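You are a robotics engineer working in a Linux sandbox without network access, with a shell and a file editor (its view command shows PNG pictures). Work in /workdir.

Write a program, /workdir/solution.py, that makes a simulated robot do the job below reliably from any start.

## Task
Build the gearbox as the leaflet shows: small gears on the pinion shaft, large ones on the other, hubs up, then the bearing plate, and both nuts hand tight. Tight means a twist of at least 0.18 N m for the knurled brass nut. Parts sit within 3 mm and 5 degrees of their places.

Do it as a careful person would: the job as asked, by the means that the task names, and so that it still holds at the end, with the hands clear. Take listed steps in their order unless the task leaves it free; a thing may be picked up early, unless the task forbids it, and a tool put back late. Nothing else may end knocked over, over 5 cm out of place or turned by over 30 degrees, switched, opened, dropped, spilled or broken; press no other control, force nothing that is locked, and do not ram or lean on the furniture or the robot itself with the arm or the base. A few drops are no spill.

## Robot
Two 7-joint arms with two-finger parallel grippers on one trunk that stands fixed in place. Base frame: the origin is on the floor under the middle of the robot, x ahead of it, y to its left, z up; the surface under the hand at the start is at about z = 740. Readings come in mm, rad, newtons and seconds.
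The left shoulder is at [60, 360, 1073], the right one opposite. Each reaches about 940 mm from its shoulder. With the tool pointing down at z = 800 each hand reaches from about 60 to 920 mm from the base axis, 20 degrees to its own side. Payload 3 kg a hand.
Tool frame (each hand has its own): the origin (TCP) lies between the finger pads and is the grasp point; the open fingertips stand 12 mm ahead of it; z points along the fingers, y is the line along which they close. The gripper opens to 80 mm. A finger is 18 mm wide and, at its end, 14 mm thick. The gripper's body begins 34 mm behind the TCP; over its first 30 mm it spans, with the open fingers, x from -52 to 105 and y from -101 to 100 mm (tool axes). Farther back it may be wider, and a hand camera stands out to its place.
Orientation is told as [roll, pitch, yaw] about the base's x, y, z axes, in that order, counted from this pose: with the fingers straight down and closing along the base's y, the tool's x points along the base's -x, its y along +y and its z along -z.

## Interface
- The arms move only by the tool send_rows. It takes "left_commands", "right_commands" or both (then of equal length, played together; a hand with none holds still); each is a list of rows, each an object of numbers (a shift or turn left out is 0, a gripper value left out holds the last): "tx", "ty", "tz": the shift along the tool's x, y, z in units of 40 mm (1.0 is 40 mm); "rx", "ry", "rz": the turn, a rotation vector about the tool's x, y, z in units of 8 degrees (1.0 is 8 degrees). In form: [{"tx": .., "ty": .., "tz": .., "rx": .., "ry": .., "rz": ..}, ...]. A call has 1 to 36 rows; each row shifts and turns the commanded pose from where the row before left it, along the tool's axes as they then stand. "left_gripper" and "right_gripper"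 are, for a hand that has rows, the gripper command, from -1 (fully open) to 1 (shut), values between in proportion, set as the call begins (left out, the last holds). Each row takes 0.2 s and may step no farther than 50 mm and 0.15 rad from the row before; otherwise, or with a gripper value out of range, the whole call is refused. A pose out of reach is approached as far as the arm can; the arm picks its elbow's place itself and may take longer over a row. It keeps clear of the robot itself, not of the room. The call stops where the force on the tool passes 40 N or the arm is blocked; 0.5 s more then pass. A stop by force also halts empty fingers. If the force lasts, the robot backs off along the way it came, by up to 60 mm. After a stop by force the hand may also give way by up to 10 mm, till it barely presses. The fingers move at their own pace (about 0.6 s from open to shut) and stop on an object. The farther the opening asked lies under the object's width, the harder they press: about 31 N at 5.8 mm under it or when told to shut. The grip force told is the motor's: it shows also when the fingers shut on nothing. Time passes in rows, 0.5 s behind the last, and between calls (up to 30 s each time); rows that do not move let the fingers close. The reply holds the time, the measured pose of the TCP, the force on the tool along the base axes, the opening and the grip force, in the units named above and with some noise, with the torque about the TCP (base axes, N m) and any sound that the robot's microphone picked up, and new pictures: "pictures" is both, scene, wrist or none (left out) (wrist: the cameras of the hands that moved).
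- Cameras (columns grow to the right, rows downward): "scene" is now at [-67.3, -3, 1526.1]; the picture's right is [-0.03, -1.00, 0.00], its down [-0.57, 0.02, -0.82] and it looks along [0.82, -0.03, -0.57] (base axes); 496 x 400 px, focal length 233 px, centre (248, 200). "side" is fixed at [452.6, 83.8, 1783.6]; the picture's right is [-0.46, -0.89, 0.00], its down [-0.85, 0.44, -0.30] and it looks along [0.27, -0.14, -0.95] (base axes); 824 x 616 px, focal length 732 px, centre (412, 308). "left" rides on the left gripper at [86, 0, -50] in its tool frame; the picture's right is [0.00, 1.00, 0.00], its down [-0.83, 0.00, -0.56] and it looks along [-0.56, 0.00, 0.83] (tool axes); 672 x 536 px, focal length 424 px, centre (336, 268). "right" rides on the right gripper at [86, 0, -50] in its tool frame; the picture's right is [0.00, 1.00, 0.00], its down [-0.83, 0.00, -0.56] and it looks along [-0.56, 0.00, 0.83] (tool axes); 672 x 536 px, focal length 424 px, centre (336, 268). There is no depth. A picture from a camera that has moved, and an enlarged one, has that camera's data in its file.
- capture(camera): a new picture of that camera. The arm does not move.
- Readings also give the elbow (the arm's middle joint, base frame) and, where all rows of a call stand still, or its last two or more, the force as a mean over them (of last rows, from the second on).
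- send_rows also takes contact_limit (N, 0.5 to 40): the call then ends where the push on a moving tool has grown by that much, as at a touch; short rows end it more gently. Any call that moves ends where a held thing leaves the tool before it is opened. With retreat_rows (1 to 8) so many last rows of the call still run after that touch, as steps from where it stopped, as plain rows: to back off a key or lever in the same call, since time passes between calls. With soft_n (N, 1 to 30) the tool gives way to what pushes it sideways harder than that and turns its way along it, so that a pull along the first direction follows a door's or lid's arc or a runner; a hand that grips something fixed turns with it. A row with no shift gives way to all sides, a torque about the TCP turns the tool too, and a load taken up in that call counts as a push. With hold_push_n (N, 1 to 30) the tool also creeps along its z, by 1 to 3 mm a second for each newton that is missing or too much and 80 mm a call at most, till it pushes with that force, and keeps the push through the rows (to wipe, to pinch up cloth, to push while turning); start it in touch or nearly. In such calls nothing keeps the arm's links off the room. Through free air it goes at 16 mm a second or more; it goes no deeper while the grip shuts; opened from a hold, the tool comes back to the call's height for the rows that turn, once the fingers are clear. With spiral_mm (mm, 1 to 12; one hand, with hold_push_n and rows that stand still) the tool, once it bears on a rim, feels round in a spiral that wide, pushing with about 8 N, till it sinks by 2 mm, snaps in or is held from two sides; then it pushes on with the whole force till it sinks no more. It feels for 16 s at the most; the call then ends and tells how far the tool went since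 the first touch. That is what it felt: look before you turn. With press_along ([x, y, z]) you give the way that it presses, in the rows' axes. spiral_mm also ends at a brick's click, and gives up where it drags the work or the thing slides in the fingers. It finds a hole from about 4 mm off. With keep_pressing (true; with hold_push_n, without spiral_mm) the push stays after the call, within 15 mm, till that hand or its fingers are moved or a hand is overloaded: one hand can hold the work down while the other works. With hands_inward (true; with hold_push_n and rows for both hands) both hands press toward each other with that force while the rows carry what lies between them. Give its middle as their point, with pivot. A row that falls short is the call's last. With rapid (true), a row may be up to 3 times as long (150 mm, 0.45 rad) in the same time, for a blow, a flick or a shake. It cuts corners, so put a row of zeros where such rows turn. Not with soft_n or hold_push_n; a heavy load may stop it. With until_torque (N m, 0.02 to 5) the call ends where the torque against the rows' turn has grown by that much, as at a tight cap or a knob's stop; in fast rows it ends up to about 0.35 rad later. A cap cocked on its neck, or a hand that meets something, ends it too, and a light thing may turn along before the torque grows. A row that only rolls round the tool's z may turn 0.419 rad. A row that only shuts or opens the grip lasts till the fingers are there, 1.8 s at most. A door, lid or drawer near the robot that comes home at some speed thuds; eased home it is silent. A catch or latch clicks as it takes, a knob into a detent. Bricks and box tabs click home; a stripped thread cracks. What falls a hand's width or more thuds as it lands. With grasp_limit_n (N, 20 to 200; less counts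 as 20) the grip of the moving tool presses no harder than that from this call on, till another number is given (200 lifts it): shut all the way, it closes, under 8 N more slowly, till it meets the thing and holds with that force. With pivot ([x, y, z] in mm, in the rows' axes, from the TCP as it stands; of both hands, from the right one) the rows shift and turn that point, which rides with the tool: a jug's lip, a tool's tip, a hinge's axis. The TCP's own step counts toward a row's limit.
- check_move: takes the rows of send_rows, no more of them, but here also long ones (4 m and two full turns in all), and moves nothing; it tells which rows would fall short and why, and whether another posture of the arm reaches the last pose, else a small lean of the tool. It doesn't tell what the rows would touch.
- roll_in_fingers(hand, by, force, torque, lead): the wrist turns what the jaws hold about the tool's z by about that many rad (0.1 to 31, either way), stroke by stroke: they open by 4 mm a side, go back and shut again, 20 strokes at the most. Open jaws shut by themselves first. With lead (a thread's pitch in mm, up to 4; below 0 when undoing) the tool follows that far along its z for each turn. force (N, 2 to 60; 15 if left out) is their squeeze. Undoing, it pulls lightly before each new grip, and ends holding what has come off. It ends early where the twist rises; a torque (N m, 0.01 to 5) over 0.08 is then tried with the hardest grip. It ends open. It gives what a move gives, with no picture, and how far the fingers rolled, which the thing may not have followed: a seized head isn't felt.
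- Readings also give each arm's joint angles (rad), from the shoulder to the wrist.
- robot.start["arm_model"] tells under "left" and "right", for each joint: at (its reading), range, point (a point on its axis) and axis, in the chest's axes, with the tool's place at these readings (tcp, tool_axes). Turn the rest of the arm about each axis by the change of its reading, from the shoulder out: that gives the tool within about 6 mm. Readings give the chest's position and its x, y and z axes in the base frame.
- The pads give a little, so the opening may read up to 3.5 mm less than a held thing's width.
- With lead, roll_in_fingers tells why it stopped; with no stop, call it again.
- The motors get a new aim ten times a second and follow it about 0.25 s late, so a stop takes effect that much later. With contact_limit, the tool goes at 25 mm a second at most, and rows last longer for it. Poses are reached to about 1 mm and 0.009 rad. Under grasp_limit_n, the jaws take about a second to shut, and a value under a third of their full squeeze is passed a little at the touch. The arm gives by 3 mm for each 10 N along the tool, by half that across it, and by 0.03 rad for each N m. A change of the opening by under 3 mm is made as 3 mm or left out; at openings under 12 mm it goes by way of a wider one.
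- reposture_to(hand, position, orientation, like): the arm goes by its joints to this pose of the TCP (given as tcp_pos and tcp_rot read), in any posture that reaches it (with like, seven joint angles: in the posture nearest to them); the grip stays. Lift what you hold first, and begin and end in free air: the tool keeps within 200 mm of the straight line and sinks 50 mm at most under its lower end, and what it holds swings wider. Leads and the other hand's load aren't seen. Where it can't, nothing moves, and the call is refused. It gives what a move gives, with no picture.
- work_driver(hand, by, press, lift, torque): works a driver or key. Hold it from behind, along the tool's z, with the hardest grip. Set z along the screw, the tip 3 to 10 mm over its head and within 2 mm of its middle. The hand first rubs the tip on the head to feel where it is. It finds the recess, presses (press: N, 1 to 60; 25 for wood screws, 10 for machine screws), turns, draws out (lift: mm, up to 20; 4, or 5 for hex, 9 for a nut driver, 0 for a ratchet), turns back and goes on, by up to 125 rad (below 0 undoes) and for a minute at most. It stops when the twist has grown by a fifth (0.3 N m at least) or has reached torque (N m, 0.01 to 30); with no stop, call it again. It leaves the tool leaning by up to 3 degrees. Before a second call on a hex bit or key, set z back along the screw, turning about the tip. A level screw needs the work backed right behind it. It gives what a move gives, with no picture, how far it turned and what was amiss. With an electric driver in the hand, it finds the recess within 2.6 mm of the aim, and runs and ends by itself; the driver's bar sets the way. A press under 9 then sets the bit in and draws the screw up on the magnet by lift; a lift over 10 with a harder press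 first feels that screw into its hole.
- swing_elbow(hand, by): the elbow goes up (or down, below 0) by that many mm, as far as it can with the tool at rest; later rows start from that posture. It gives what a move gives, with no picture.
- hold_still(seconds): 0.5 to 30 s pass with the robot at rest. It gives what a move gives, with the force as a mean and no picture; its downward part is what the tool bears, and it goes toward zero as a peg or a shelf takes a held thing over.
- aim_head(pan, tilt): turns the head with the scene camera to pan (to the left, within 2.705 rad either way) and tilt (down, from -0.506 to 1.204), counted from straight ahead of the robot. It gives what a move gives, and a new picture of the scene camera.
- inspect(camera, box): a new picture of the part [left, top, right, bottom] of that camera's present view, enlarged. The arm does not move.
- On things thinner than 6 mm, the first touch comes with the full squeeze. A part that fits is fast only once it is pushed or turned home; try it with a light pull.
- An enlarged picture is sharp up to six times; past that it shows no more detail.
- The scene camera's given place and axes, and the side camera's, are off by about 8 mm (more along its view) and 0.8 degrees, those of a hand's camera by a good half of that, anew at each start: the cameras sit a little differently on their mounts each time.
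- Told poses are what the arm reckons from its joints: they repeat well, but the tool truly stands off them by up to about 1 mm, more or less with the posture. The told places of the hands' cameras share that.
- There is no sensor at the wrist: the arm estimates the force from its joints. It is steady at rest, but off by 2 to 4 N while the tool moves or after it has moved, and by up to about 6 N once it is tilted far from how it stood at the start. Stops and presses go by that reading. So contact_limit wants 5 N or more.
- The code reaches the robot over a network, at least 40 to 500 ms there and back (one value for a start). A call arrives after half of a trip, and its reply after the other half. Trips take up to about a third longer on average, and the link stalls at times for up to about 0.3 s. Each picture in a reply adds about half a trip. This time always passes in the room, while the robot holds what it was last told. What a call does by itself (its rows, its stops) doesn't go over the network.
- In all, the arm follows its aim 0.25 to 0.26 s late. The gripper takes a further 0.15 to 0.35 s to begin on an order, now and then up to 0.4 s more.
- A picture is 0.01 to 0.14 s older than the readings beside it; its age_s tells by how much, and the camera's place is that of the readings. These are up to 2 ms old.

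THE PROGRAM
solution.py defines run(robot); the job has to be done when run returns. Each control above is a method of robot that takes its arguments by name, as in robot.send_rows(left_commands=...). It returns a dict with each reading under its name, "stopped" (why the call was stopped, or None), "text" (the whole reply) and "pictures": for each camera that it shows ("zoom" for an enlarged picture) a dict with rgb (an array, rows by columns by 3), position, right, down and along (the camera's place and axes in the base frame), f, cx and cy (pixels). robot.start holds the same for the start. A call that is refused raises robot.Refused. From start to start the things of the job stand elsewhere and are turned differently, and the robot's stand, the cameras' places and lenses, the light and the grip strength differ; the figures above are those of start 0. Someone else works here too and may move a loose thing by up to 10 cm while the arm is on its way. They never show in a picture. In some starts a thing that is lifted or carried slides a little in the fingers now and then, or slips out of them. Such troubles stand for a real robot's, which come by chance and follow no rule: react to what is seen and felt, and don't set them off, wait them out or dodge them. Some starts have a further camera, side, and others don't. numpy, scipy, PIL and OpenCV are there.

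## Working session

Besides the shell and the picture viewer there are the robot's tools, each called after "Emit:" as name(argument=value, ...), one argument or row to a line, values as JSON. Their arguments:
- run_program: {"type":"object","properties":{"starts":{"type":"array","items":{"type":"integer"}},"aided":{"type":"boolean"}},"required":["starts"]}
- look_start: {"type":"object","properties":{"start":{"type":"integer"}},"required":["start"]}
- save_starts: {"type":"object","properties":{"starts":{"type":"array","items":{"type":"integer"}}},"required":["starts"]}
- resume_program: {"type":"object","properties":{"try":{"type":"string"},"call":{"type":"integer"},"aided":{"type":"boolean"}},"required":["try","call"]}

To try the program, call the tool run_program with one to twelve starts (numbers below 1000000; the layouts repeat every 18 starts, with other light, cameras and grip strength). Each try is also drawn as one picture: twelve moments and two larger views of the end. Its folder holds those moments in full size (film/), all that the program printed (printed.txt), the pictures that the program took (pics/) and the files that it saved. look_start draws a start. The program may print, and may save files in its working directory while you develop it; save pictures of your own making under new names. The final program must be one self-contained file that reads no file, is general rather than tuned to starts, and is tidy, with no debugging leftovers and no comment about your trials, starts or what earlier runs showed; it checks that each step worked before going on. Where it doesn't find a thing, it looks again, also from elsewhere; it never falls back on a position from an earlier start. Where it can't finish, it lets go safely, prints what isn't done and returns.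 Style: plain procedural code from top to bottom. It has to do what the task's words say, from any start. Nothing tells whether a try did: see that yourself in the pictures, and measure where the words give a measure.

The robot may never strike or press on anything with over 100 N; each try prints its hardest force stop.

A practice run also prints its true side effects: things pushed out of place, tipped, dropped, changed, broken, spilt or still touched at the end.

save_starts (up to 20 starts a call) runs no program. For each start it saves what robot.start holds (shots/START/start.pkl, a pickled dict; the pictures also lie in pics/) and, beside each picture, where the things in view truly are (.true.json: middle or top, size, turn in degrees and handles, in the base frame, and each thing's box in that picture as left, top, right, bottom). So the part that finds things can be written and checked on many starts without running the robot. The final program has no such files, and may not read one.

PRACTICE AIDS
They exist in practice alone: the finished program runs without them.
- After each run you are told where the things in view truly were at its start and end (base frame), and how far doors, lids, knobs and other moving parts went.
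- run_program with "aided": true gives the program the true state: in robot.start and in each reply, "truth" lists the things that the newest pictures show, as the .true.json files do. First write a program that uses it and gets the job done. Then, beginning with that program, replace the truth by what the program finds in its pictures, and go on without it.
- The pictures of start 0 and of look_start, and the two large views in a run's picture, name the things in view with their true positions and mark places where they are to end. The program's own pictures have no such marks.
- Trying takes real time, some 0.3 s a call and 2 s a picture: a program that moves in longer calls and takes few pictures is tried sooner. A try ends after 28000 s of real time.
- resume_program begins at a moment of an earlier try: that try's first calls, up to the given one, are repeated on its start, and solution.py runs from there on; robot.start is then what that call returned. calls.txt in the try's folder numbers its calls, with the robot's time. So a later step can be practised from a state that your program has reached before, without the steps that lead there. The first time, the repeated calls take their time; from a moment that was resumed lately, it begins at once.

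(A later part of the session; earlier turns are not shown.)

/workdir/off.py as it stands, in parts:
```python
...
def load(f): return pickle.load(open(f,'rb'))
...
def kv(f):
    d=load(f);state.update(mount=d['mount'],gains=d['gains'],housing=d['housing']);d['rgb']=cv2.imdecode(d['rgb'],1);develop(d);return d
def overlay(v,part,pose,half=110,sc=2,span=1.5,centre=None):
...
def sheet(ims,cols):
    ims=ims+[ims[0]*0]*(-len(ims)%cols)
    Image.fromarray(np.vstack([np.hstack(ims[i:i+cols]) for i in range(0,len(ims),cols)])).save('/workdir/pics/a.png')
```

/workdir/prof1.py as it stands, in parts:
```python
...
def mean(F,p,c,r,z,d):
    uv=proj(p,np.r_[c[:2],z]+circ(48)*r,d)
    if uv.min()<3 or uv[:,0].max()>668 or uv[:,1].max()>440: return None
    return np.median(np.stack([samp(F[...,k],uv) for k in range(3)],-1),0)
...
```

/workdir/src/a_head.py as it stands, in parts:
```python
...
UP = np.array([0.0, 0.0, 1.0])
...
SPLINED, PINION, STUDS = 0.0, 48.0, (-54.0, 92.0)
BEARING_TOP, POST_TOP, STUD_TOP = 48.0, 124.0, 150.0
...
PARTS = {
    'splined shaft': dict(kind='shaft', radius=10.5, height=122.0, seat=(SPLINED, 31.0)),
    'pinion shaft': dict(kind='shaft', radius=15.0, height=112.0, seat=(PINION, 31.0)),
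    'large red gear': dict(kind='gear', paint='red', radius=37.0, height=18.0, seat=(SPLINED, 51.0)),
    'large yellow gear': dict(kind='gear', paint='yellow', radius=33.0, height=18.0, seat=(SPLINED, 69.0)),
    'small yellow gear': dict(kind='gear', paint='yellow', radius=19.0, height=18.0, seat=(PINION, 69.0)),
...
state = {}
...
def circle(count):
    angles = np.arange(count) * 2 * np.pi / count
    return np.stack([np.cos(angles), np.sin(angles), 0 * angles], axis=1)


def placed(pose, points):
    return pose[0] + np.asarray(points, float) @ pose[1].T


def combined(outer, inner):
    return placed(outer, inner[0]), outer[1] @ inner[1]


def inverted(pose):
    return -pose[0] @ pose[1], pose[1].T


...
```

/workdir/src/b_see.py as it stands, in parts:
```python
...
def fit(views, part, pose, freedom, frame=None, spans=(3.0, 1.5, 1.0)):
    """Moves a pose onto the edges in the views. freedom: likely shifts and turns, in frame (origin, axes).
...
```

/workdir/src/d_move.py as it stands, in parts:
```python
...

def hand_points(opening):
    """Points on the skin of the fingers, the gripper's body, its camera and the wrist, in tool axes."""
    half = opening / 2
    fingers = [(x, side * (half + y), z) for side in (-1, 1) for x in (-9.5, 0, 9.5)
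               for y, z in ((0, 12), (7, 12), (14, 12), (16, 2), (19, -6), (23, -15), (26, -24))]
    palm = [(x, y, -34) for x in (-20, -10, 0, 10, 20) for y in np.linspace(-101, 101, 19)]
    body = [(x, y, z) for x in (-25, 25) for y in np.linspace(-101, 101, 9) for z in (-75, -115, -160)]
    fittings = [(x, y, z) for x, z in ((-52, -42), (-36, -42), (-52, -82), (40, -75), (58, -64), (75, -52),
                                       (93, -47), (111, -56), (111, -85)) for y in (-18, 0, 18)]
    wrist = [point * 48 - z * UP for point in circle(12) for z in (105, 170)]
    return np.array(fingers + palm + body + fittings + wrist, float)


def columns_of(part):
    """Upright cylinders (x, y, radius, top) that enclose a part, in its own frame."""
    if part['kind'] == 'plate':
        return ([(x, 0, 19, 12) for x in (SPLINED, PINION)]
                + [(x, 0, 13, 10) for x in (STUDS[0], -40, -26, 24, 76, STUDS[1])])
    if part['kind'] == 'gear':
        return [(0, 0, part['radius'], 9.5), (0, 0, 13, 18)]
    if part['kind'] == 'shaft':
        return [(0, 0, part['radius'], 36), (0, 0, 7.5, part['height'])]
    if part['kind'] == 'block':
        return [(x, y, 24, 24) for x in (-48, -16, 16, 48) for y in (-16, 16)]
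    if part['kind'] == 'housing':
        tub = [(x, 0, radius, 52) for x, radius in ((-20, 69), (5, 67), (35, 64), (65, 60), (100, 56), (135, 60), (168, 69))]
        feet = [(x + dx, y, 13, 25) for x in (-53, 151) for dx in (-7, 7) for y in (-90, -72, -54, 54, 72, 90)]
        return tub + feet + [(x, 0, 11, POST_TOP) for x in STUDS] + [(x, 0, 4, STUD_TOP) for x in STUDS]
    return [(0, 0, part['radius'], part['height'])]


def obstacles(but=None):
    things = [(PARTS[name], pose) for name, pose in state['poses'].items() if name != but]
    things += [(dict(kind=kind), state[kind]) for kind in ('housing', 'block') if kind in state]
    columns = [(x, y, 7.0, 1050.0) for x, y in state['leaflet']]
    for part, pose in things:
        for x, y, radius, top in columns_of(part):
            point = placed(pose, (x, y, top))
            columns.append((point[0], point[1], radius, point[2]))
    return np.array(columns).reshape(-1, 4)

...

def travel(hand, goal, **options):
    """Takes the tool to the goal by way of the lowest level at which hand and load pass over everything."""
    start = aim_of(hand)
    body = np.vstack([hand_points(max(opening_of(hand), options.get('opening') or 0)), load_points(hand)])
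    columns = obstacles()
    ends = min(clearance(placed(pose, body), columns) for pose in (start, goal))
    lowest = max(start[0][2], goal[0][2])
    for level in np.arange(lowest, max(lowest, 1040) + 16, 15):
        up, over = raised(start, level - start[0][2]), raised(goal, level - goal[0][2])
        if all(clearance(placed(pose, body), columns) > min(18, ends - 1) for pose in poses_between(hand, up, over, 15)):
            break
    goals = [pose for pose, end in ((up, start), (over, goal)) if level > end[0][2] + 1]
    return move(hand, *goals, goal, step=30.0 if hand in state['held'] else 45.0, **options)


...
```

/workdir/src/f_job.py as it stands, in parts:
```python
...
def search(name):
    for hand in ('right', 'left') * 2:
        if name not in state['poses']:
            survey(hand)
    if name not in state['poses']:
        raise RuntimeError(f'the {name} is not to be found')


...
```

View /workdir/start0/pics/000_side.png

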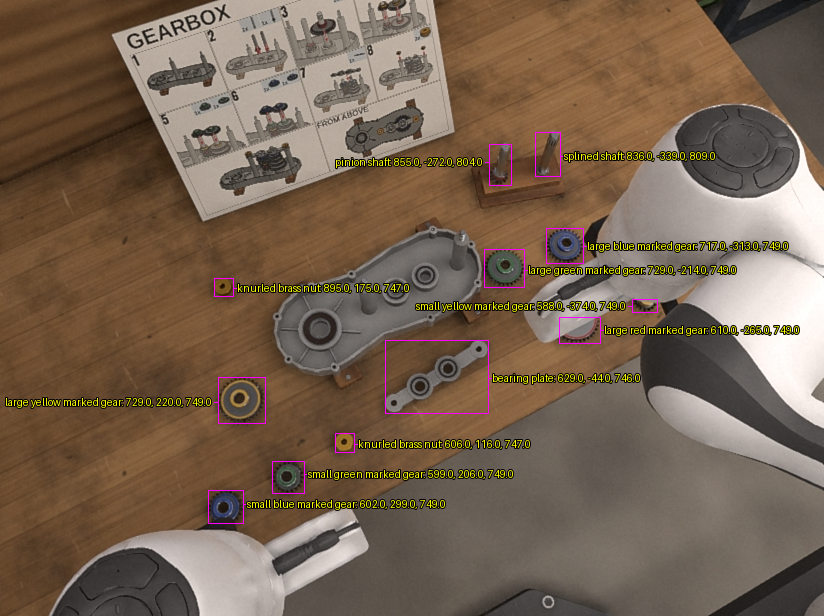

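```bash
cd /workdir; ls runs | tail -12; ls runs/014_start2 | head -30; cat runs/014_start2/log.txt | cut -c1-260 | head -120; cat list_truth.py
```

```text
011_start6
011_start7
012_start1
013_start1
014_start1
014_start2
014_start3
014_start4
014_start5
014_start6
014_start7
014_start8
calls.txt
film
film.png
log.txt
pics
printed.txt
solution.py
v0047_hold.pkl
v0049_hold.pkl
v0055_seated.pkl
v0063_hold.pkl
v0065_hold.pkl
v0071_seated.pkl
v0080_hold.pkl
v0082_hold.pkl
v0088_seated.pkl
v0098_hold.pkl
v0100_hold.pkl
v0113_hold.pkl
v0115_hold.pkl
v0121_seated.pkl
v0130_hold.pkl
v0132_hold.pkl
v0138_seated.pkl
v0147_hold.pkl
v0149_hold.pkl
v0155_seated.pkl
v0165_hold.pkl
v0167_hold.pkl
v0180_hold.pkl
24 #13 calibrate right [-2.05 2.25 -10.32 -0.003 0.006 0.002] [759.6 -94.0 740.0] 1.000
56 #28 calibrate left [-0.794 -0.077 -10.22 -0.002 -0.002 -0.003] [760.5 -93.1 740.0] 1.000
81 #39 poses {bearing plate: [625.3 -58.3 740.0], large red gear: [605.0 -259.2 740.0], large green gear: [719.0 -244.8 740.0], small yellow gear: [576.7 -360.8 740.0], large blue gear: [724.5 -373.1 740.0], first nut: [757.2 245.9 740.0], small green gear: [6
81 #39 pick right splined shaft [863.7 -329.9 855.0] (0.023 [0.003 -0.150 0.000]) room 17.87 33.0
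96 #47   hold splined shaft [7.68 0.361 107.0] [-0.088 -0.002 -0.996] was [15.46 0.224 106.3] [-0.147 0.000 -0.989] 1.000 14.60 (TRUE (([6.64 -0.413 45.8] 0)))
101 #49   hold splined shaft [12.61 -0.067 106.6] [-0.124 -0.002 -0.992] was [15.46 0.224 106.3] [-0.147 0.000 -0.989] 0.842 14.60 (TRUE (([6.53 0.235 45.9] 0)))
105 #51 inserted splined shaft False 771.0 seat 771.0 entry 788.0 (-1.10 -0.500 2.50)
111 #55   seated splined shaft (((760.0 -94.0 832.0) -75.0 0))
111 #55 pick right pinion shaft [842.7 -263.4 845.0] (0.008 [0.000 -0.000 0.000]) room 20.2 33.0
126 #63   hold pinion shaft [-7.23 -0.330 97.3] [0.057 0.005 -0.998] was [-0.915 -0.019 97.5] [0.005 0.000 -1.000] 0.903 14.60 (TRUE (([-1.80 -0.613 41.8] 0)))
132 #65   hold pinion shaft [-8.25 -0.394 97.2] [0.073 0.003 -0.997] was [-0.915 -0.019 97.5] [0.005 0.000 -1.000] 0.781 14.60 (TRUE (([-0.889 -0.899 41.1] 0)))
135 #67 inserted pinion shaft False 771.2 seat 771.0 entry 788.0 (-0.200 0.000 3.90)
141 #71   seated pinion shaft (((760.0 -46.0 827.0) -74.0 0))
141 #71 pick right large red gear [605.0 -259.2 763.0] (0.768 [0.000 -0.000 0.000]) room 30.0 42.5
145 #73   sight large red gear [604.9 -258.8 740.0] 1.000
150 #75   sight large red gear [604.8 -258.6 740.0] 0.993
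153 #77   sight large red gear [604.7 -258.6 740.0] 1.000
158 #80   hold large red gear [-0.426 -0.145 21.9] [-0.002 0.007 -1.000] was [-0.151 0.622 21.9] [-0.003 0.005 -1.000] 1.000 25.6 (TRUE (([-0.824 -0.873 12.40] 0)))
163 #82   hold large red gear [-0.329 -0.240 22.2] [-0.002 0.006 -1.000] was [-0.426 -0.145 21.9] [-0.002 0.007 -1.000] 1.000 25.6 (TRUE (([-0.075 -1.02 12.49] 0)))
168 #84 inserted large red gear False 838.7 seat 791.0 entry 893.0 (1.40 -1.20 -2.50)
176 #88   seated large red gear (((760.0 -94.0 800.0) -4.00 0))
180 #89 pick left large yellow gear [711.6 165.4 763.0] (-0.876 [0.000 -0.000 0.000]) room 11.74 42.5
184 #91   sight large yellow gear [710.8 165.8 740.0] 0.979
189 #93   sight large yellow gear [711.0 165.8 740.0] 0.972
192 #95   sight large yellow gear [710.8 166.0 740.0] 0.981
197 #98   hold large yellow gear [-0.332 0.553 22.2] [-0.002 -0.005 -1.000] was [0.041 -0.374 22.1] [-0.004 -0.004 -1.000] 1.000 23.9 (TRUE (([-1.44 -0.010 13.61] 0)))
197 #98 put down large yellow gear [590.0 120.0 740.0] -0.875
200 #100   hold large yellow gear [-0.369 0.504 22.1] [0.001 -0.003 -1.000] was [-0.332 0.553 22.2] [-0.002 -0.005 -1.000] 0.985 23.9 (TRUE (([-1.01 0.093 13.70] 0)))
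209 #104 pick right large yellow gear [590.0 120.0 763.0] (0.821 [0.000 -0.000 0.000]) room 13.14 42.5
214 #106   sight large yellow gear [589.7 118.2 740.0] 1.000
219 #108   sight large yellow gear [589.7 118.3 740.0] 1.000
223 #110   sight large yellow gear [589.5 118.2 740.0] 0.944
228 #113   hold large yellow gear [0.778 0.136 22.9] [0.003 -0.000 -1.000] was [0.726 0.791 22.9] [0.000 -0.002 -1.000] 0.900 24.9 (TRUE (([0.440 -0.408 13.40] 0)))
233 #115   hold large yellow gear [0.664 -0.002 22.9] [0.003 -0.001 -1.000] was [0.778 0.136 22.9] [0.003 -0.000 -1.000] 0.857 24.9 (TRUE (([0.828 -0.679 13.51] 0)))
238 #117 inserted large yellow gear False 838.7 seat 809.0 entry 893.0 (-0.400 -1.000 -2.60)
246 #121   seated large yellow gear (((760.0 -94.0 818.0) -33.0 0))
246 #121 pick right small yellow gear [576.7 -360.8 763.0] (0.784 [0.000 -0.000 0.000]) room 30.0 42.5
250 #123   sight small yellow gear [576.2 -360.6 740.0] 1.000
255 #125   sight small yellow gear [576.2 -360.6 740.0] 1.000
258 #127   sight small yellow gear [576.1 -360.7 740.0] 1.000
262 #130   hold small yellow gear [0.021 -0.097 22.2] [-0.003 0.005 -1.000] was [0.112 0.373 22.3] [0.000 0.004 -1.000] 1.000 25.3 (TRUE (([-0.270 -0.039 13.20] 0)))
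268 #132   hold small yellow gear [0.207 -0.179 22.5] [-0.001 0.005 -1.000] was [0.021 -0.097 22.2] [-0.003 0.005 -1.000] 1.000 25.3 (TRUE (([0.033 -0.368 13.60] 0)))
274 #134 inserted small yellow gear False 839.8 seat 809.0 entry 883.0 (0.800 -0.900 -0.500)
282 #138   seated small yellow gear (((760.0 -46.0 818.0) 121.0 0))
282 #138 pick right large green gear [719.0 -244.8 763.0] (0.758 [0.000 -0.000 0.000]) room 14.36 42.5
286 #140   sight large green gear [718.8 -244.6 740.0] 1.000
290 #142   sight large green gear [719.0 -244.8 740.0] 0.960
294 #144   sight large green gear [718.8 -244.6 740.0] 1.000
299 #147   hold large green gear [0.335 -0.024 22.4] [0.002 0.001 -1.000] was [0.241 1.10 22.2] [0.003 -0.002 -1.000] 1.000 25.6 (TRUE (([-0.343 -0.672 13.70] 0)))
304 #149   hold large green gear [0.007 0.148 22.1] [0.006 -0.000 -1.000] was [0.335 -0.024 22.4] [0.002 0.001 -1.000] 1.000 25.6 (TRUE (([0.000 -0.500 13.20] 0)))
309 #151 inserted large green gear False 838.9 seat 827.0 entry 893.0 (-0.500 0.600 -1.40)
317 #155   seated large green gear (((760.0 -94.0 836.0) -90.0 0))
321 #156 pick left small green gear [610.5 205.7 763.0] (0.041 [0.000 -0.000 0.000]) room 30.0 42.5
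325 #158   sight small green gear [609.9 206.3 740.0] 1.000
330 #160   sight small green gear [610.0 206.1 740.0] 1.000
333 #162   sight small green gear [609.6 206.2 740.0] 1.000
338 #165   hold small green gear [1.12 0.320 23.1] [-0.012 0.004 -1.000] was [0.167 -0.291 23.7] [0.002 -0.000 -1.000] 0.771 25.1 (TRUE (([-0.541 0.278 14.30] 0)))
338 #165 put down small green gear [590.0 190.0 740.0] 0.044
340 #167   hold small green gear [1.86 0.413 22.4] [-0.015 0.006 -1.000] was [1.12 0.320 23.1] [-0.012 0.004 -1.000] 0.804 25.1 (TRUE (([-0.372 0.178 14.11] 1)))
349 #171 pick right small green gear [590.0 190.0 763.0] (0.789 [0.000 -0.000 0.000]) room 30.0 42.5
356 #173   sight small green gear [591.0 189.4 740.0] 1.000
360 #175   sight small green gear [591.1 189.7 740.0] 1.000
364 #177   sight small green gear [590.9 189.3 740.0] 1.000
369 #180   hold small green gear [-0.366 0.069 22.7] [-0.015 -0.007 -1.000] was [-1.19 -0.095 23.0] [-0.005 -0.003 -1.000] 1.000 24.9 (TRUE (([-2.12 -0.028 13.59] 1)))
374 #182   hold small green gear [0.065 0.110 22.5] [-0.017 -0.006 -1.000] was [-0.366 0.069 22.7] [-0.015 -0.007 -1.000] 1.000 24.3 (TRUE (([-1.03 -0.866 14.02] 0)))
379 #184 inserted small green gear False 839.8 seat 827.0 entry 883.0 (0.200 -1.60 -0.400)
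386 #188   seated small green gear (((760.0 -46.0 836.0) 153.0 0))
386 #188 pick right large blue gear [724.5 -373.1 763.0] (0.766 [0.000 -0.000 0.000]) room 30.0 42.5
391 #190   sight large blue gear [724.0 -373.2 740.0] 1.000
396 #192   sight large blue gear [724.0 -373.2 740.0] 0.000
396 #192   again 22 False False 0.000
398 #194   sight large blue gear [724.0 -373.2 740.0] 0.000
398 #194 pick right large blue gear [765.1 -297.7 763.0] (0.774 [0.000 -0.000 0.000]) room 16.37 42.5
401 #196   sight large blue gear [765.1 -297.8 740.0] 1.000
406 #198   sight large blue gear [765.2 -297.8 740.0] 1.000
410 #200   sight large blue gear [765.1 -297.8 740.0] 1.000
414 #203   hold large blue gear [0.829 -0.046 23.5] [0.001 -0.000 -1.000] was [1.04 0.139 23.2] [0.000 -0.001 -1.000] 1.000 25.3 (TRUE (([0.139 -0.270 14.30] 0)))
419 #205   hold large blue gear [1.13 0.265 23.6] [-0.000 -0.003 -1.000] was [0.829 -0.046 23.5] [0.001 -0.000 -1.000] 1.000 25.1 (TRUE (([1.33 0.160 14.00] 0)))
424 #207 inserted large blue gear False 844.9 seat 845.0 entry 893.0 (-2.90 -0.400 2.20)
433 #211   seated large blue gear (((760.0 -94.0 854.0) -146.0 0))
436 #212 pick left small blue gear [750.2 320.8 763.0] (-0.042 [0.000 -0.000 0.000]) room 21.3 42.5
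441 #214   sight small blue gear [750.2 321.2 740.0] 1.000
446 #216   sight small blue gear [749.9 321.1 740.0] 1.000
449 #218   sight small blue gear [749.8 321.0 740.0] 1.000
454 #221   hold small blue gear [0.535 0.458 22.7] [-0.005 0.000 -1.000] was [0.357 0.090 22.4] [-0.002 0.002 -1.000] 1.000 25.3 (TRUE (([-0.372 0.017 13.80] 0)))
454 #221 put down small blue gear [600.0 180.0 740.0] -0.042
458 #223   hold small blue gear [0.414 0.607 22.1] [-0.004 0.000 -1.000] was [0.535 0.458 22.7] [-0.005 0.000 -1.000] 1.000 25.3 (TRUE (([0.048 0.500 13.50] 0)))
466 #227 pick right small blue gear [600.0 180.0 763.0] (0.771 [0.000 -0.000 0.000]) room 19.42 42.5
472 #229   sight small blue gear [599.9 179.2 740.0] 1.000
477 #231   sight small blue gear [600.3 179.3 740.0] 1.000
480 #233   sight small blue gear [600.1 179.2 740.0] 1.000
485 #236   hold small blue gear [-0.174 -0.333 24.1] [-0.003 0.004 -1.000] was [-0.300 -0.143 23.9] [-0.002 0.002 -1.000] 1.000 25.1 (TRUE (([-0.538 -0.162 15.20] 0)))
490 #238   hold small blue gear [-0.064 -0.043 24.2] [-0.006 0.002 -1.000] was [-0.174 -0.333 24.1] [-0.003 0.004 -1.000] 1.000 25.1 (TRUE (([-0.371 -0.032 14.70] 0)))
495 #240 inserted small blue gear True 844.7 seat 845.0 entry 883.0 (-0.900 -1.70 1.80)
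503 #244   seated small blue gear (((760.0 -46.0 854.0) -174.0 0))
503 #244 pick right bearing plate [625.1 -34.3 757.2] (1.50 [-0.010 -0.150 0.000]) room 10.38 39.5
508 #246   sight bearing plate [623.5 -58.9 740.0] 0.971
513 #248   sight bearing plate [623.2 -58.9 740.0] 0.806
516 #250   sight bearing plate [623.1 -58.9 740.0] 0.831
521 #253   hold bearing plate [24.8 0.989 17.30] [-0.010 -0.140 -0.990] was [23.9 0.655 18.10] [-0.004 -0.146 -0.989] 0.971 21.3 (TRUE (([4.89 -0.780 12.48] 1)))
525 #255   hold bearing plate [24.9 0.718 18.48] [-0.006 -0.097 -0.995] was [24.8 0.989 17.30] [-0.010 -0.140 -0.990] 0.821 20.9 (TRUE (([5.62 -0.056 12.99] 5)))
530 #257 inserted bearing plate True 865.0 seat 864.0 entry 893.0 (0.400 -2.20 -0.200)
537 #261   seated bearing plate (((760.0 -75.0 870.0) -90.0 0))
541 #262 pick left first nut [757.2 245.9 755.0] (-0.548 [0.000 -0.000 0.000]) room 15.15 43.0
546 #264   sight first nut [756.6 246.4 740.0] 0.906
551 #266   sight first nut [756.1 246.4 740.0] 0.962
554 #268   sight first nut [756.0 246.7 740.0] 1.000
559 #271   hold first nut [0.376 0.443 14.71] [0.013 0.000 -1.000] was [-0.107 0.214 15.30] [0.005 -0.000 -1.000] 0.976 24.9 (TRUE (([-1.77 0.236 8.29] 0)))
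559 #271 put down first nut [630.0 150.0 740.0] -0.548
563 #273   hold first nut [0.794 0.357 14.55] [0.017 0.007 -1.000] was [0.376 0.443 14.71] [0.013 0.000 -1.000] 0.976 24.9 (TRUE (([-56.4 -28.2 22.3] 0) ([-1.04 -0.201 7.79] 0)))
572 #277 pick right first nut [630.0 150.0 755.0] (0.115 [0.000 -0.000 0.000]) room 11.40 43.0
578 #279   sight first nut [631.2 148.4 740.0] 0.585
583 #281   sight first nut [630.6 148.5 740.0] 0.925
587 #283   sight first nut [630.7 148.5 740.0] 0.887
592 #286   hold first nut [0.526 -0.351 14.87] [0.009 0.003 -1.000] was [-0.760 -0.538 15.90] [-0.002 0.002 -1.000] 0.927 24.5 (TRUE (([-26.7 -56.6 33.6] 0) ([-2.06 -0.358 8.70] 0)))
598 #288   hold first nut [1.14 0.050 15.03] [-0.006 0.006 -1.000] was [0.526 -0.351 14.87] [0.009 0.003 -1.000] 1.000 24.5 (TRUE (([-0.591 -0.121 8.39] 1)))
600 #290 inserted first nut True 889.4 seat 874.0 entry 890.0 (0.500 -0.800 0.500)
666 #291   roll None 19.02 [759.5 -147.9 899.9]
729 #292   roll None 15.53 [759.8 -147.7 896.8]
778 #293    STOP roll_in_fingers the twist at the wrist rose to the torque asked for ((480.7 400.0 1000.1) (759.4 -147.8 895.4))
import json,glob,pickle,sys
for s in range(18):
    d=pickle.load(open(f'shots/{s}/start.pkl','rb'))
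    th={}
    for f in glob.glob(f'shots/{s}/pics/*.true.json'):
        for t in json.load(open(f))['things']:
            th[(t['name'],tuple(t['centre']))]=t
    print('== start',s,list(d['pictures']),d['left_tcp_pos'],d['right_tcp_pos'],d['chest position'],d['head pan, tilt'],[round(p['f']) for p in d['pictures'].values()])
    print('  '+'; '.join(f"{k[0].replace(' marked gear','')} {[int(c) for c in k[1]]} {int(t['yaw'])}"+(f" sz{t['size']}" if s in(1,2) else '') for k,t in sorted(th.items())))
```

```bash
cd /workdir; python - <<'E'
import json,glob,pickle
for s in range(18):
    th={}
    for f in glob.glob(f'shots/{s}/pics/*.true.json'):
        for t in json.load(open(f))['things']:
            th[(t['name'],tuple(t['centre']))]=t
    print(s,'; '.join(f"{k[0].replace(' marked gear','').replace('knurled brass ','').replace('large ','L').replace('small ','s').replace('bearing ','')} {int(k[1][0])},{int(k[1][1])}"+(f" y{int(t['yaw'])}" if 'plate' in k[0] else '') for k,t in sorted(th.items())))
E
tail -12 runs/014_start2/log.txt | cut -c1-250; tail -8 runs/014_start2/calls.txt | cut -c1-400; ls shots/0/pics; cat shots/0/pics/*side.true.json | head -c 1500
```

```text
0 plate 629,-44 y-85; nut 606,116; nut 895,175; Lblue 717,-313; Lgreen 729,-214; Lred 610,-265; Lyellow 729,220; pinion shaft 855,-272; sblue 602,299; sgreen 599,206; syellow 588,-374; splined shaft 836,-339
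1 plate 644,-37 y-98; nut 580,-33; nut 773,150; Lblue 786,-346; Lgreen 780,-245; Lred 609,-213; Lyellow 698,169; pinion shaft 887,-235; shaft block 888,-270; sblue 714,327; sgreen 581,186; syellow 629,-318; splined shaft 890,-305
2 plate 625,-40 y-94; nut 663,96; nut 757,246; Lblue 725,-373; Lgreen 719,-245; Lred 605,-259; Lyellow 711,165; pinion shaft 844,-264; shaft block 854,-297; sblue 750,320; sgreen 610,206; syellow 577,-361; splined shaft 864,-330
3 plate 589,-43 y-80; nut 625,102; nut 706,267; Lblue 698,-392; Lgreen 728,-263; Lred 617,-287; Lyellow 728,180; pinion shaft 848,-287; sblue 624,312; sgreen 594,200; syellow 622,-428; splined shaft 830,-354
4 plate 630,-28 y-104; nut 680,125; nut 792,191; Lblue 788,-403; Lgreen 732,-218; Lred 604,-246; Lyellow 716,205; pinion shaft 869,-232; shaft block 853,-263; sblue 574,254; sgreen 574,162; syellow 723,-315; splined shaft 837,-294
5 plate 588,-26 y-92; nut 652,51; nut 731,281; Lblue 739,-384; Lgreen 728,-232; Lred 617,-220; Lyellow 709,176; pinion shaft 866,-289; sblue 572,252; sgreen 621,168; syellow 658,-422; splined shaft 860,-359
6 plate 581,-60 y-74; nut 672,162; nut 842,118; Lblue 729,-348; Lgreen 715,-208; Lred 610,-239; Lyellow 740,202; pinion shaft 848,-262; shaft block 849,-297; sblue 592,286; sgreen 653,92; syellow 710,-437; splined shaft 851,-332
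7 plate 615,-134 y-59; nut 640,29; nut 794,275; Lblue 736,-395; Lgreen 738,-245; Lred 621,-278; Lyellow 700,175; pinion shaft 844,-318; sblue 724,280; sgreen 609,217; syellow 611,-364; splined shaft 859,-386
8 plate 573,-37 y-81; nut 688,13; nut 778,220; Lblue 725,-377; Lgreen 735,-238; Lred 622,-242; Lyellow 706,182; pinion shaft 841,-244; shaft block 838,-279; sblue 716,302; sgreen 602,210; syellow 623,-345; splined shaft 835,-314
9 plate 591,-54 y-78; nut 596,73; nut 831,201; Lblue 746,-359; Lgreen 737,-238; Lred 609,-250; Lyellow 690,167; pinion shaft 842,-288; sblue 641,259; sgreen 573,165; syellow 635,-360; splined shaft 845,-358
10 plate 649,-64 y-93; nut 554,-9; nut 870,242; Lblue 705,-372; Lgreen 773,-217; Lred 608,-238; Lyellow 728,193; pinion shaft 836,-325; sblue 652,300; sgreen 627,219; syellow 579,-403; splined shaft 838,-395
11 plate 627,-106 y-115; nut 621,137; nut 866,121; Lblue 741,-362; Lgreen 737,-249; Lred 617,-253; Lyellow 722,174; pinion shaft 849,-276; sblue 662,291; sgreen 598,200; syellow 621,-345; splined shaft 849,-346
12 plate 626,-37 y-103; nut 552,4; nut 806,196; Lblue 745,-333; Lgreen 711,-206; Lred 607,-278; Lyellow 733,302; pinion shaft 844,-243; sblue 723,188; sgreen 645,173; syellow 678,-425; splined shaft 837,-313
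13 plate 630,-76 y-81; nut 606,131; nut 829,134; Lblue 703,-391; Lgreen 717,-218; Lred 608,-251; Lyellow 722,210; pinion shaft 853,-258; sblue 735,332; sgreen 579,201; syellow 616,-358; splined shaft 835,-326
14 plate 616,-59 y-56; nut 631,78; nut 699,144; Lblue 715,-390; Lgreen 729,-203; Lred 607,-285; Lyellow 718,251; pinion shaft 859,-258; sblue 605,265; sgreen 613,157; syellow 587,-387; splined shaft 836,-324
15 plate 629,-70 y-114; nut 559,71; nut 839,212; Lblue 753,-378; Lgreen 754,-245; Lred 622,-233; Lyellow 746,201; pinion shaft 877,-315; sblue 682,319; sgreen 635,204; syellow 660,-364; splined shaft 885,-384
16 plate 636,-53 y-121; nut 615,83; nut 780,267; Lblue 728,-340; Lgreen 727,-205; Lred 595,-260; Lyellow 719,183; pinion shaft 884,-173; sblue 721,337; sgreen 634,207; syellow 639,-381; splined shaft 888,-242
17 plate 616,-66 y-82; nut 661,81; nut 844,211; Lblue 739,-341; Lgreen 720,-243; Lred 606,-283; Lyellow 708,169; pinion shaft 848,-305; sblue 724,274; sgreen 609,223; syellow 587,-373; splined shaft 874,-370
834 #320 pick right second nut [630.4 108.7 755.0] (-0.127 [0.000 -0.000 0.000]) room 11.26 43.0
839 #322   sight second nut [630.8 109.0 740.0] 0.679
844 #324   sight second nut [630.7 109.3 740.0] 0.811
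847 #326   sight second nut [630.6 109.5 740.0] 0.906
852 #329   hold second nut [1.52 -0.192 13.46] [0.018 -0.003 -1.000] was [0.356 -0.276 14.80] [0.002 -0.000 -1.000] 0.976 24.5 (TRUE (([-1.06 -0.268 7.40] 0)))
858 #331   hold second nut [1.98 -0.141 11.91] [-0.049 -0.003 -0.999] was [1.52 -0.192 13.46] [0.018 -0.003 -1.000] 0.293 24.5 (TRUE (([-0.403 -0.997 11.60] 1)))
861 #333 inserted second nut True 892.9 seat 874.0 entry 890.0 (-1.000 0.900 0.400)
927 #334   roll None 18.68 [759.4 -0.700 900.2]
991 #335   roll None 15.71 [759.4 -1.70 896.4]
1037 #336    STOP roll_in_fingers the twist at the wrist rose to the torque asked for ((480.8 398.9 999.6) (759.5 -1.80 894.5))
1037 #336   roll the twist at the wrist rose to the torque asked for 5.45 [759.5 -1.80 894.5]
1041 #339   seated second nut (((760.0 -2.00 881.0) -67.0 0) ((760.0 -148.0 881.0) -136.0 0))
333 860.9 s send_rows
334 927.2 s roll_in_fingers
335 991.2 s roll_in_fingers
336 1036.7 s roll_in_fingers
337 1038.0 s send_rows
338 1039.8 s send_rows
339 1040.9 s send_rows
340 1044.7 s send_rows
000_left.json
000_left.png
000_left.true.json
000_right.json
000_right.png
000_right.true.json
000_scene.json
000_scene.png
000_scene.true.json
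000_side.json
000_side.png
000_side.true.json
{"time_s": 0.0, "things": [{"name": "pinion shaft", "centre": [855.0, -272.0, 804.0], "size": [29.0, 30.0, 112.0], "yaw": -106.0, "tilt": 0, "foot_top_z": [748.0, 860.0], "box": [489, 144, 511, 185]}, {"name": "splined shaft", "centre": [836.0, -339.0, 809.0], "size": [21.0, 21.0, 122.0], "yaw": -106.0, "tilt": 0, "foot_top_z": [748.0, 870.0], "box": [535, 132, 560, 176]}, {"name": "large red marked gear", "centre": [610.0, -265.0, 749.0], "size": [74.0, 74.0, 18.0], "yaw": -63.0, "tilt": 0, "foot_top_z": [740.0, 758.0], "box": [559, 317, 600, 343]}, {"name": "large yellow marked gear", "centre": [729.0, 220.0, 749.0], "size": [65.0, 66.0, 18.0], "yaw": -114.0, "tilt": 0, "foot_top_z": [740.0, 758.0], "box": [218, 377, 265, 423]}, {"name": "small yellow marked gear", "centre": [588.0, -374.0, 749.0], "size": [37.0, 38.0, 18.0], "yaw": 106.0, "tilt": 0, "foot_top_z": [740.0, 758.0], "box": [632, 299, 657, 312]}, {"name": "large green marked gear", "centre": [729.0, -214.0, 749.0], "size": [60.0, 60.0, 18.0], "yaw": -147.0, "tilt": 0, "foot_top_z": [740.0, 758.0], "box": [484, 249, 524, 287]}, {"name": "small green marked gear", "centre": [599.0, 206.0, 749.0], "size": [44.0, 44.0, 18.0], "yaw": 134.0, "tilt": 0, "foot_top_z": [740.0, 758.0], "box": [272, 461, 304, 493]}, {"name": "large blue marked gear", "centre": [717.0, -313.0, 749.0], "size": [56.0, 55.0, 18.0], "yaw": -157.0, "tilt": 0, "foot_top_z": [740.0, 758.0], "box": [546, 228, 583, 263]}, {"name": "small blue marke
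```

```bash
cd /workdir; python - <<'E'
from PIL import Image
import numpy as np
ims=[np.array(Image.open(f'shots/{s}/pics/000_scene.png').convert('RGB').crop((130,100,380,250)).resize((500,300),Image.LANCZOS)) for s in (0,2,5,6,10,11,12,16,17)]
Image.fromarray(np.vstack([np.hstack(ims[i:i+3]) for i in (0,3,6)])).save('pics/a.png')
E
grep -l -i -E "lube|paste" -r runs/014_start2 shots/0 start0 2>/dev/null | head; grep -h -E "LOST|STOP" runs/014*/log.txt | grep -v roll_in | cut -c1-330
```

```text
runs/014_start2/v0047_hold.pkl
runs/014_start2/v0221_hold.pkl
runs/014_start2/v0063_hold.pkl
819 #313    STOP send_rows stopped in row 3 (left hand): the held thing left the tool; the commanded pose is now the measured one ((630.1 110.2 770.3) (480.2 -399.6 999.3))
820 #315 LOST second nut [630.1 110.2 770.3] ((knurled brass  (632.0 109.0 747.0) 0) (knurled brass  (760.0 -148.0 881.0) 0))
132 #81    STOP send_rows stopped in row 3 (right hand): the held thing left the tool; the commanded pose is now the measured one ((480.5 399.2 999.5) (616.2 -287.7 846.6))
133 #83 LOST large red gear [616.1 -287.7 846.6] ((large red mark (617.0 -286.0 749.0) 0))
391 #234    STOP send_rows stopped in row 3 (right hand): the held thing left the tool; the commanded pose is now the measured one ((480.5 400.0 1000.0) (571.2 208.2 788.1))
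392 #236 LOST small blue gear [571.2 208.2 788.1] ((large blue mar (760.0 -94.0 854.0) 0) (small blue mar (571.0 208.0 749.0) 0))
```

View /workdir/pics/a.png

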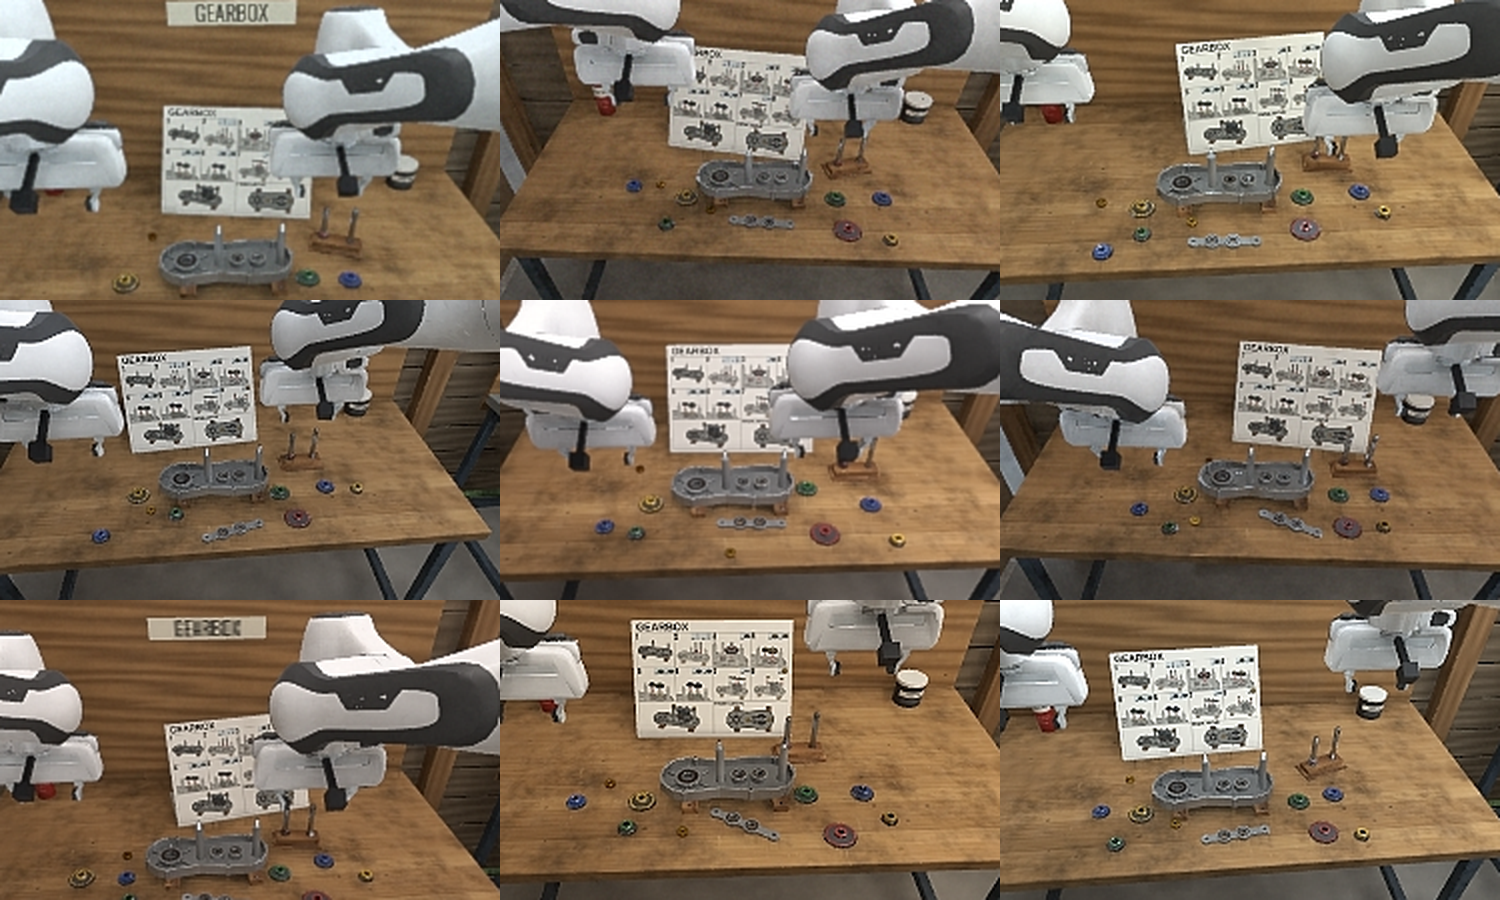

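```bash
cd /workdir; cp -r src src_014; python - <<'E'
s=open('src/d_move.py').read()
a=s.index('def hand_points'); b=s.index('def travel')
s=s[:a]+'''def hand_points(opening):
    """Points on the skin of the fingers, the gripper's body, its camera and the wrist, in tool axes."""
    across = np.linspace(-101, 101, 19)
    fingers = [(x, side * (half + y), z) for side in (-1, 1) for x in (-9.5, 0, 9.5) for half in np.atleast_1d(opening) / 2
               for y, z in ((0, 12), (7, 12), (14, 12), (16, 2), (19, -6), (23, -15), (26, -24))]
    palm = [(x, y, -34) for x in (-20, -10, 0, 10, 20) for y in across]
    body = [(x, y, z) for x in (-25, 25) for y in across for z in (-75, -115, -160)]
    fittings = [(x, y, z) for x, z in ((-52, -42), (-36, -42), (-52, -82), (40, -75), (58, -64), (75, -52),
                                       (93, -47), (111, -56), (111, -85)) for y in (-18, -9, 0, 9, 18)]
    wrist = [point * 48 - z * UP for point in circle(16) for z in (105, 170)]
    return np.array(fingers + palm + body + fittings + wrist, float)


def solids_of(part):
    """Upright prisms that enclose a part, in its own frame: (x, y, half length, half width, rounding, top)."""
    if part['kind'] == 'block':
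        return [(0, 0, 60, 28, 4, 24)]
    if part['kind'] == 'plate':
        columns = ([(x, 0, 19, 12) for x in (SPLINED, PINION)]
                   + [(x, 0, 12.5, 10) for x in (STUDS[0], -40, -26, 24, 76, STUDS[1])])
    elif part['kind'] == 'gear':
        columns = [(0, 0, part['radius'], 9.5), (0, 0, 13, 18)]
    elif part['kind'] == 'shaft':
        columns = [(0, 0, part['radius'], 36), (0, 0, 7.5, part['height'])]
    elif part['kind'] == 'housing':
        columns = [(x, 0, radius, 51) for x, radius in ((-22, 62), (0, 62), (22, 61.5), (45, 58.5), (68, 55),
                                                        (92, 52), (115, 56), (140, 60), (168, 64))]
        columns += [(x, y, 6, 51) for x, y in ((227, 23), (216, -41), (176, 62), (153, -60), (95, -50), (24, 60),
                                               (-43, -57), (-62, 45), (-82, -11))]
        columns += [(x, 0, radius, top) for x in STUDS for radius, top in ((11, POST_TOP), (4, STUD_TOP))]
    else:
        columns = [(0, 0, part['radius'], part['height'])]
    feet = [(x, 0, 15, 85, 2, 22) for x in (-47, 164) if part['kind'] == 'housing']
    return feet + [(x, y, 0, 0, radius, top) for x, y, radius, top in columns]


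def obstacles(but=None):
    """All that stands on the bench, as rows (x, y, cos, sin, half length, half width, rounding, top)."""
    things = [(PARTS[name], pose) for name, pose in state['poses'].items() if name != but]
    things += [(dict(kind=kind), state[kind]) for kind in ('housing', 'block') if kind in state]
    solids = [(x, y, 1, 0, 0, 0, 7, 1050) for x, y in state['leaflet']]
    for part, pose in things:
        for x, y, *size, top in solids_of(part):
            point = placed(pose, (x, y, top))
            solids.append((*point[:2], *pose[1][:2, 0], *size, point[2]))
    return np.array(solids, float).reshape(-1, 8)


def clearance(points, solids):
    """How far the points keep from the solids, up to 30; below zero where they cut into one."""
    points = points.reshape(-1, 3)
    middle = points.mean(axis=0)
    reach = np.hypot(*(points - middle)[:, :2].T).max() + solids[:, 4:7].sum(axis=1) + 30
    near = (np.hypot(*(solids[:, :2] - middle[:2]).T) < reach) & (solids[:, 7] > points[:, 2].min() - 30)
    x, y, cos, sin, length, width, rounding, top = solids[near].T
    dx, dy = points[:, :1] - x, points[:, 1:2] - y
    beside = np.hypot((abs(dx * cos + dy * sin) - length).clip(0), (abs(dy * cos - dx * sin) - width).clip(0)) - rounding
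    return np.maximum(beside, points[:, 2:] - top).min(initial=30.0)


def footprint(part):
    """Points on the underside of a part and round its edge, in its own frame."""
    return np.vstack([np.vstack([circle(16) * radius, (0, 0, 0)]) + (x, y, 0) for x, y, _, _, radius, _ in solids_of(part)])


def load_points(hand):
    if hand not in state['held']:
        return np.zeros((0, 3))
    name, hold = state['held'][hand]
    return placed(hold, footprint(PARTS[name]))


'''+s[b:]
s=s.replace('columns = obstacles()','solids = obstacles()').replace('body), columns)','body), solids)')
open('src/d_move.py','w').write(s)
E
grep -h -i "shaft block" -r shots/*/pics/*.true.json | python -c "
import sys,re
print(set(re.findall(r'\"shaft block\", \"centre\": \[[^]]*\], \"size\": (\[[^]]*\])',sys.stdin.read())))"; python - <<'E'
import json,glob
S=set()
for f in glob.glob('/workdir/shots/*/pics/*.true.json'):
    for t in json.load(open(f))['things']:
        if 'block' in t['name'] or 'plate' in t['name']: S.add((t['name'],tuple(t['size']),t['centre'][2]))
print(S)
E
```

```text
{'[136.0, 72.0, 24.0]'}
{('shaft block', (136.0, 72.0, 24.0), 752.0), ('bearing plate', (172.0, 38.0, 12.0), 746.0)}
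```

```bash
cd /workdir; grep -h "inserted" runs/014*/log.txt | awk '{ $1="";$2=""; print }' | sed 's/seat.*//' | awk '{k=$2" "$3" "$4; v[k]=v[k]" "$(NF-1)":"$NF} END{for(k in v) print k, v[k]}' | sed 's/False://g; s/True:/T/g' | sort
sed -i 's/return \[(0, 0, 60, 28, 4, 24)\]/return [(0, 0, 64, 32, 4, 24)]/' src/d_move.py
cat > t9.py <<'E'
from off import *
import re,sys
rows=[]
for f in sorted(glob.glob('runs/014*/v*_hold.pkl')):
    v=kv(f); hand=v['hand']; name,hold=v['held'][hand]; part=PARTS[name]
    if part['kind']=='shaft': continue
    n=int(re.search(r'v(\d+)_',f).group(1))
    key=(f.split('/')[1],name,hand)
    first= not (rows and rows[-1][0]==key and n-rows[-1][1]<=4)
    if first:
        h0=(hold[0].copy(),hold[1])
        h0[0][1]-=placed(h0,(24 if part['kind']=='plate' else 0,0,10))[1]
    else: h0=prev
    exp=combined(v['tool'],h0)
    fr={'gear':(.4,.4,1.5,.01,.01,1e-5),'nut':(.15,.15,1.5,.005,.005,1e-5),'plate':(1,1,2,.05,.05,.03)}[part['kind']]
    fits=[fit([v],part,(exp[0]-s*UP,exp[1]),fr,(v['tool'][0],np.eye(3)),spans=(2.0,1.2,1.0)) for s in (0,2.5,5,7.5)]
    pose,ag=max(fits,key=lambda q:q[1])
    prev=combined(inverted(v['tool']),pose)
    mid=placed(pose,(19 if part['kind']=='plate' else 0,0,part['height']/2))
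    T=[t for t in v['truth'] if np.linalg.norm(np.array(t['centre'])-mid)<15]
    err=(mid-T[0]['centre'])@v['tool'][1] if T else np.full(3,np.nan)
    rows.append((key,n,first,part['kind'],err,ag,exp[0][2]-pose[0][2],[round(q[1],2) for q in fits]))
for k in ('gear','nut','plate'):
    R=[r for r in rows if r[3]==k]; E=np.array([r[4] for r in R])
    print(k,len(R),'mean',np.nanmean(E,0).round(2),'sd',np.nanstd(E,0).round(2),'agree min/5%/50%',np.percentile([r[5] for r in R],[0,5,50]).round(2))
    for r in R:
        if abs(r[6])>1.5 or r[5]<.6 or not np.abs(r[4]).max()<2: print('   ',r[0],r[1],r[2],r[4].round(1),round(r[6],1),r[7])
E
python t9.py
```

```text
bearing plate False  864.3
bearing plate True  T865.0 T887.0 T864.8 T865.1 T865.7 T865.0
first nut True  T889.4 T889.0 T888.9 T887.8 T889.5 T886.8
large blue gear  845.2 844.9 845.1 T845.0 845.2 T844.7 845.2 T845.6
large green gear  837.9 838.9 839.0 838.1 837.5 839.6 839.5 840.0
large red gear  840.1 838.7 837.1 837.6 838.9 840.1 839.2 839.6
large yellow gear  839.7 838.7 839.4 838.7 838.1 837.7 838.2 839.7
pinion shaft False  771.1 771.2 770.7 770.9 771.2 771.4 771.1 771.1
second nut True  T892.9 T887.9 T888.2
small blue gear  T845.2 T844.7 845.0 845.8 T845.3 845.1 T845.6 845.7
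small green gear  840.2 839.8 838.9 839.3 839.8 838.8 839.0 838.8
small yellow gear  838.2 839.8 838.6 838.3 839.8 838.1 839.6 838.8
splined shaft False  771.0 770.8 771.0 771.1 770.8 771.0
splined shaft True  T771.0 T771.2
gear 153 mean [ 0.3   0.09 -0.06] sd [0.55 0.47 0.38] agree min/5%/50% [0.84 0.95 1.  ]
    ('014_start3', 'small green gear', 'right') 187 False [ 1.2  0.2 -0.9] 3.6 [0.0, np.float64(1.0), np.float64(1.0), np.float64(0.2)]
nut 31 mean [0.77 0.17 0.01] sd [0.74 0.44 0.45] agree min/5%/50% [0.61 0.78 0.95]
    ('014_start2', 'second nut', 'right') 331 False [ 0.7  0.9 -0. ] 4.3 [0.0, np.float64(0.95), np.float64(0.98), 0.0]
    ('014_start3', 'second nut', 'left') 311 True [ 2.2  1.  -0.2] -0.3 [np.float64(0.95), 0.0, 0.0, 0.0]
plate 14 mean [ 0.4  -0.1  -0.39] sd [0.66 0.38 0.39] agree min/5%/50% [0.76 0.79 0.91]
```

```bash
cd /workdir; cat > t10.py <<'E'
from off import *
ims=[]
fs=[f for f in sorted(glob.glob('runs/014*/v*_hold.pkl'))]
n=0
for f in fs:
    d=load(f); name,hold=d['held'][d['hand']]
    if 'nut' not in name: continue
    n+=1
    if n%5!=1: continue
    v=kv(f); part=PARTS[name]
    pose=combined(v['tool'],hold)
    T=[t for t in v['truth'] if np.linalg.norm(np.array(t['centre'])-pose[0])<15][0]
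    ims.append(overlay(v,part,(np.array(T['centre'])-7*UP,np.eye(3)),half=70,sc=3))
sheet(ims[:6],3)
E
python t10.py
```

```text
(no output)
```

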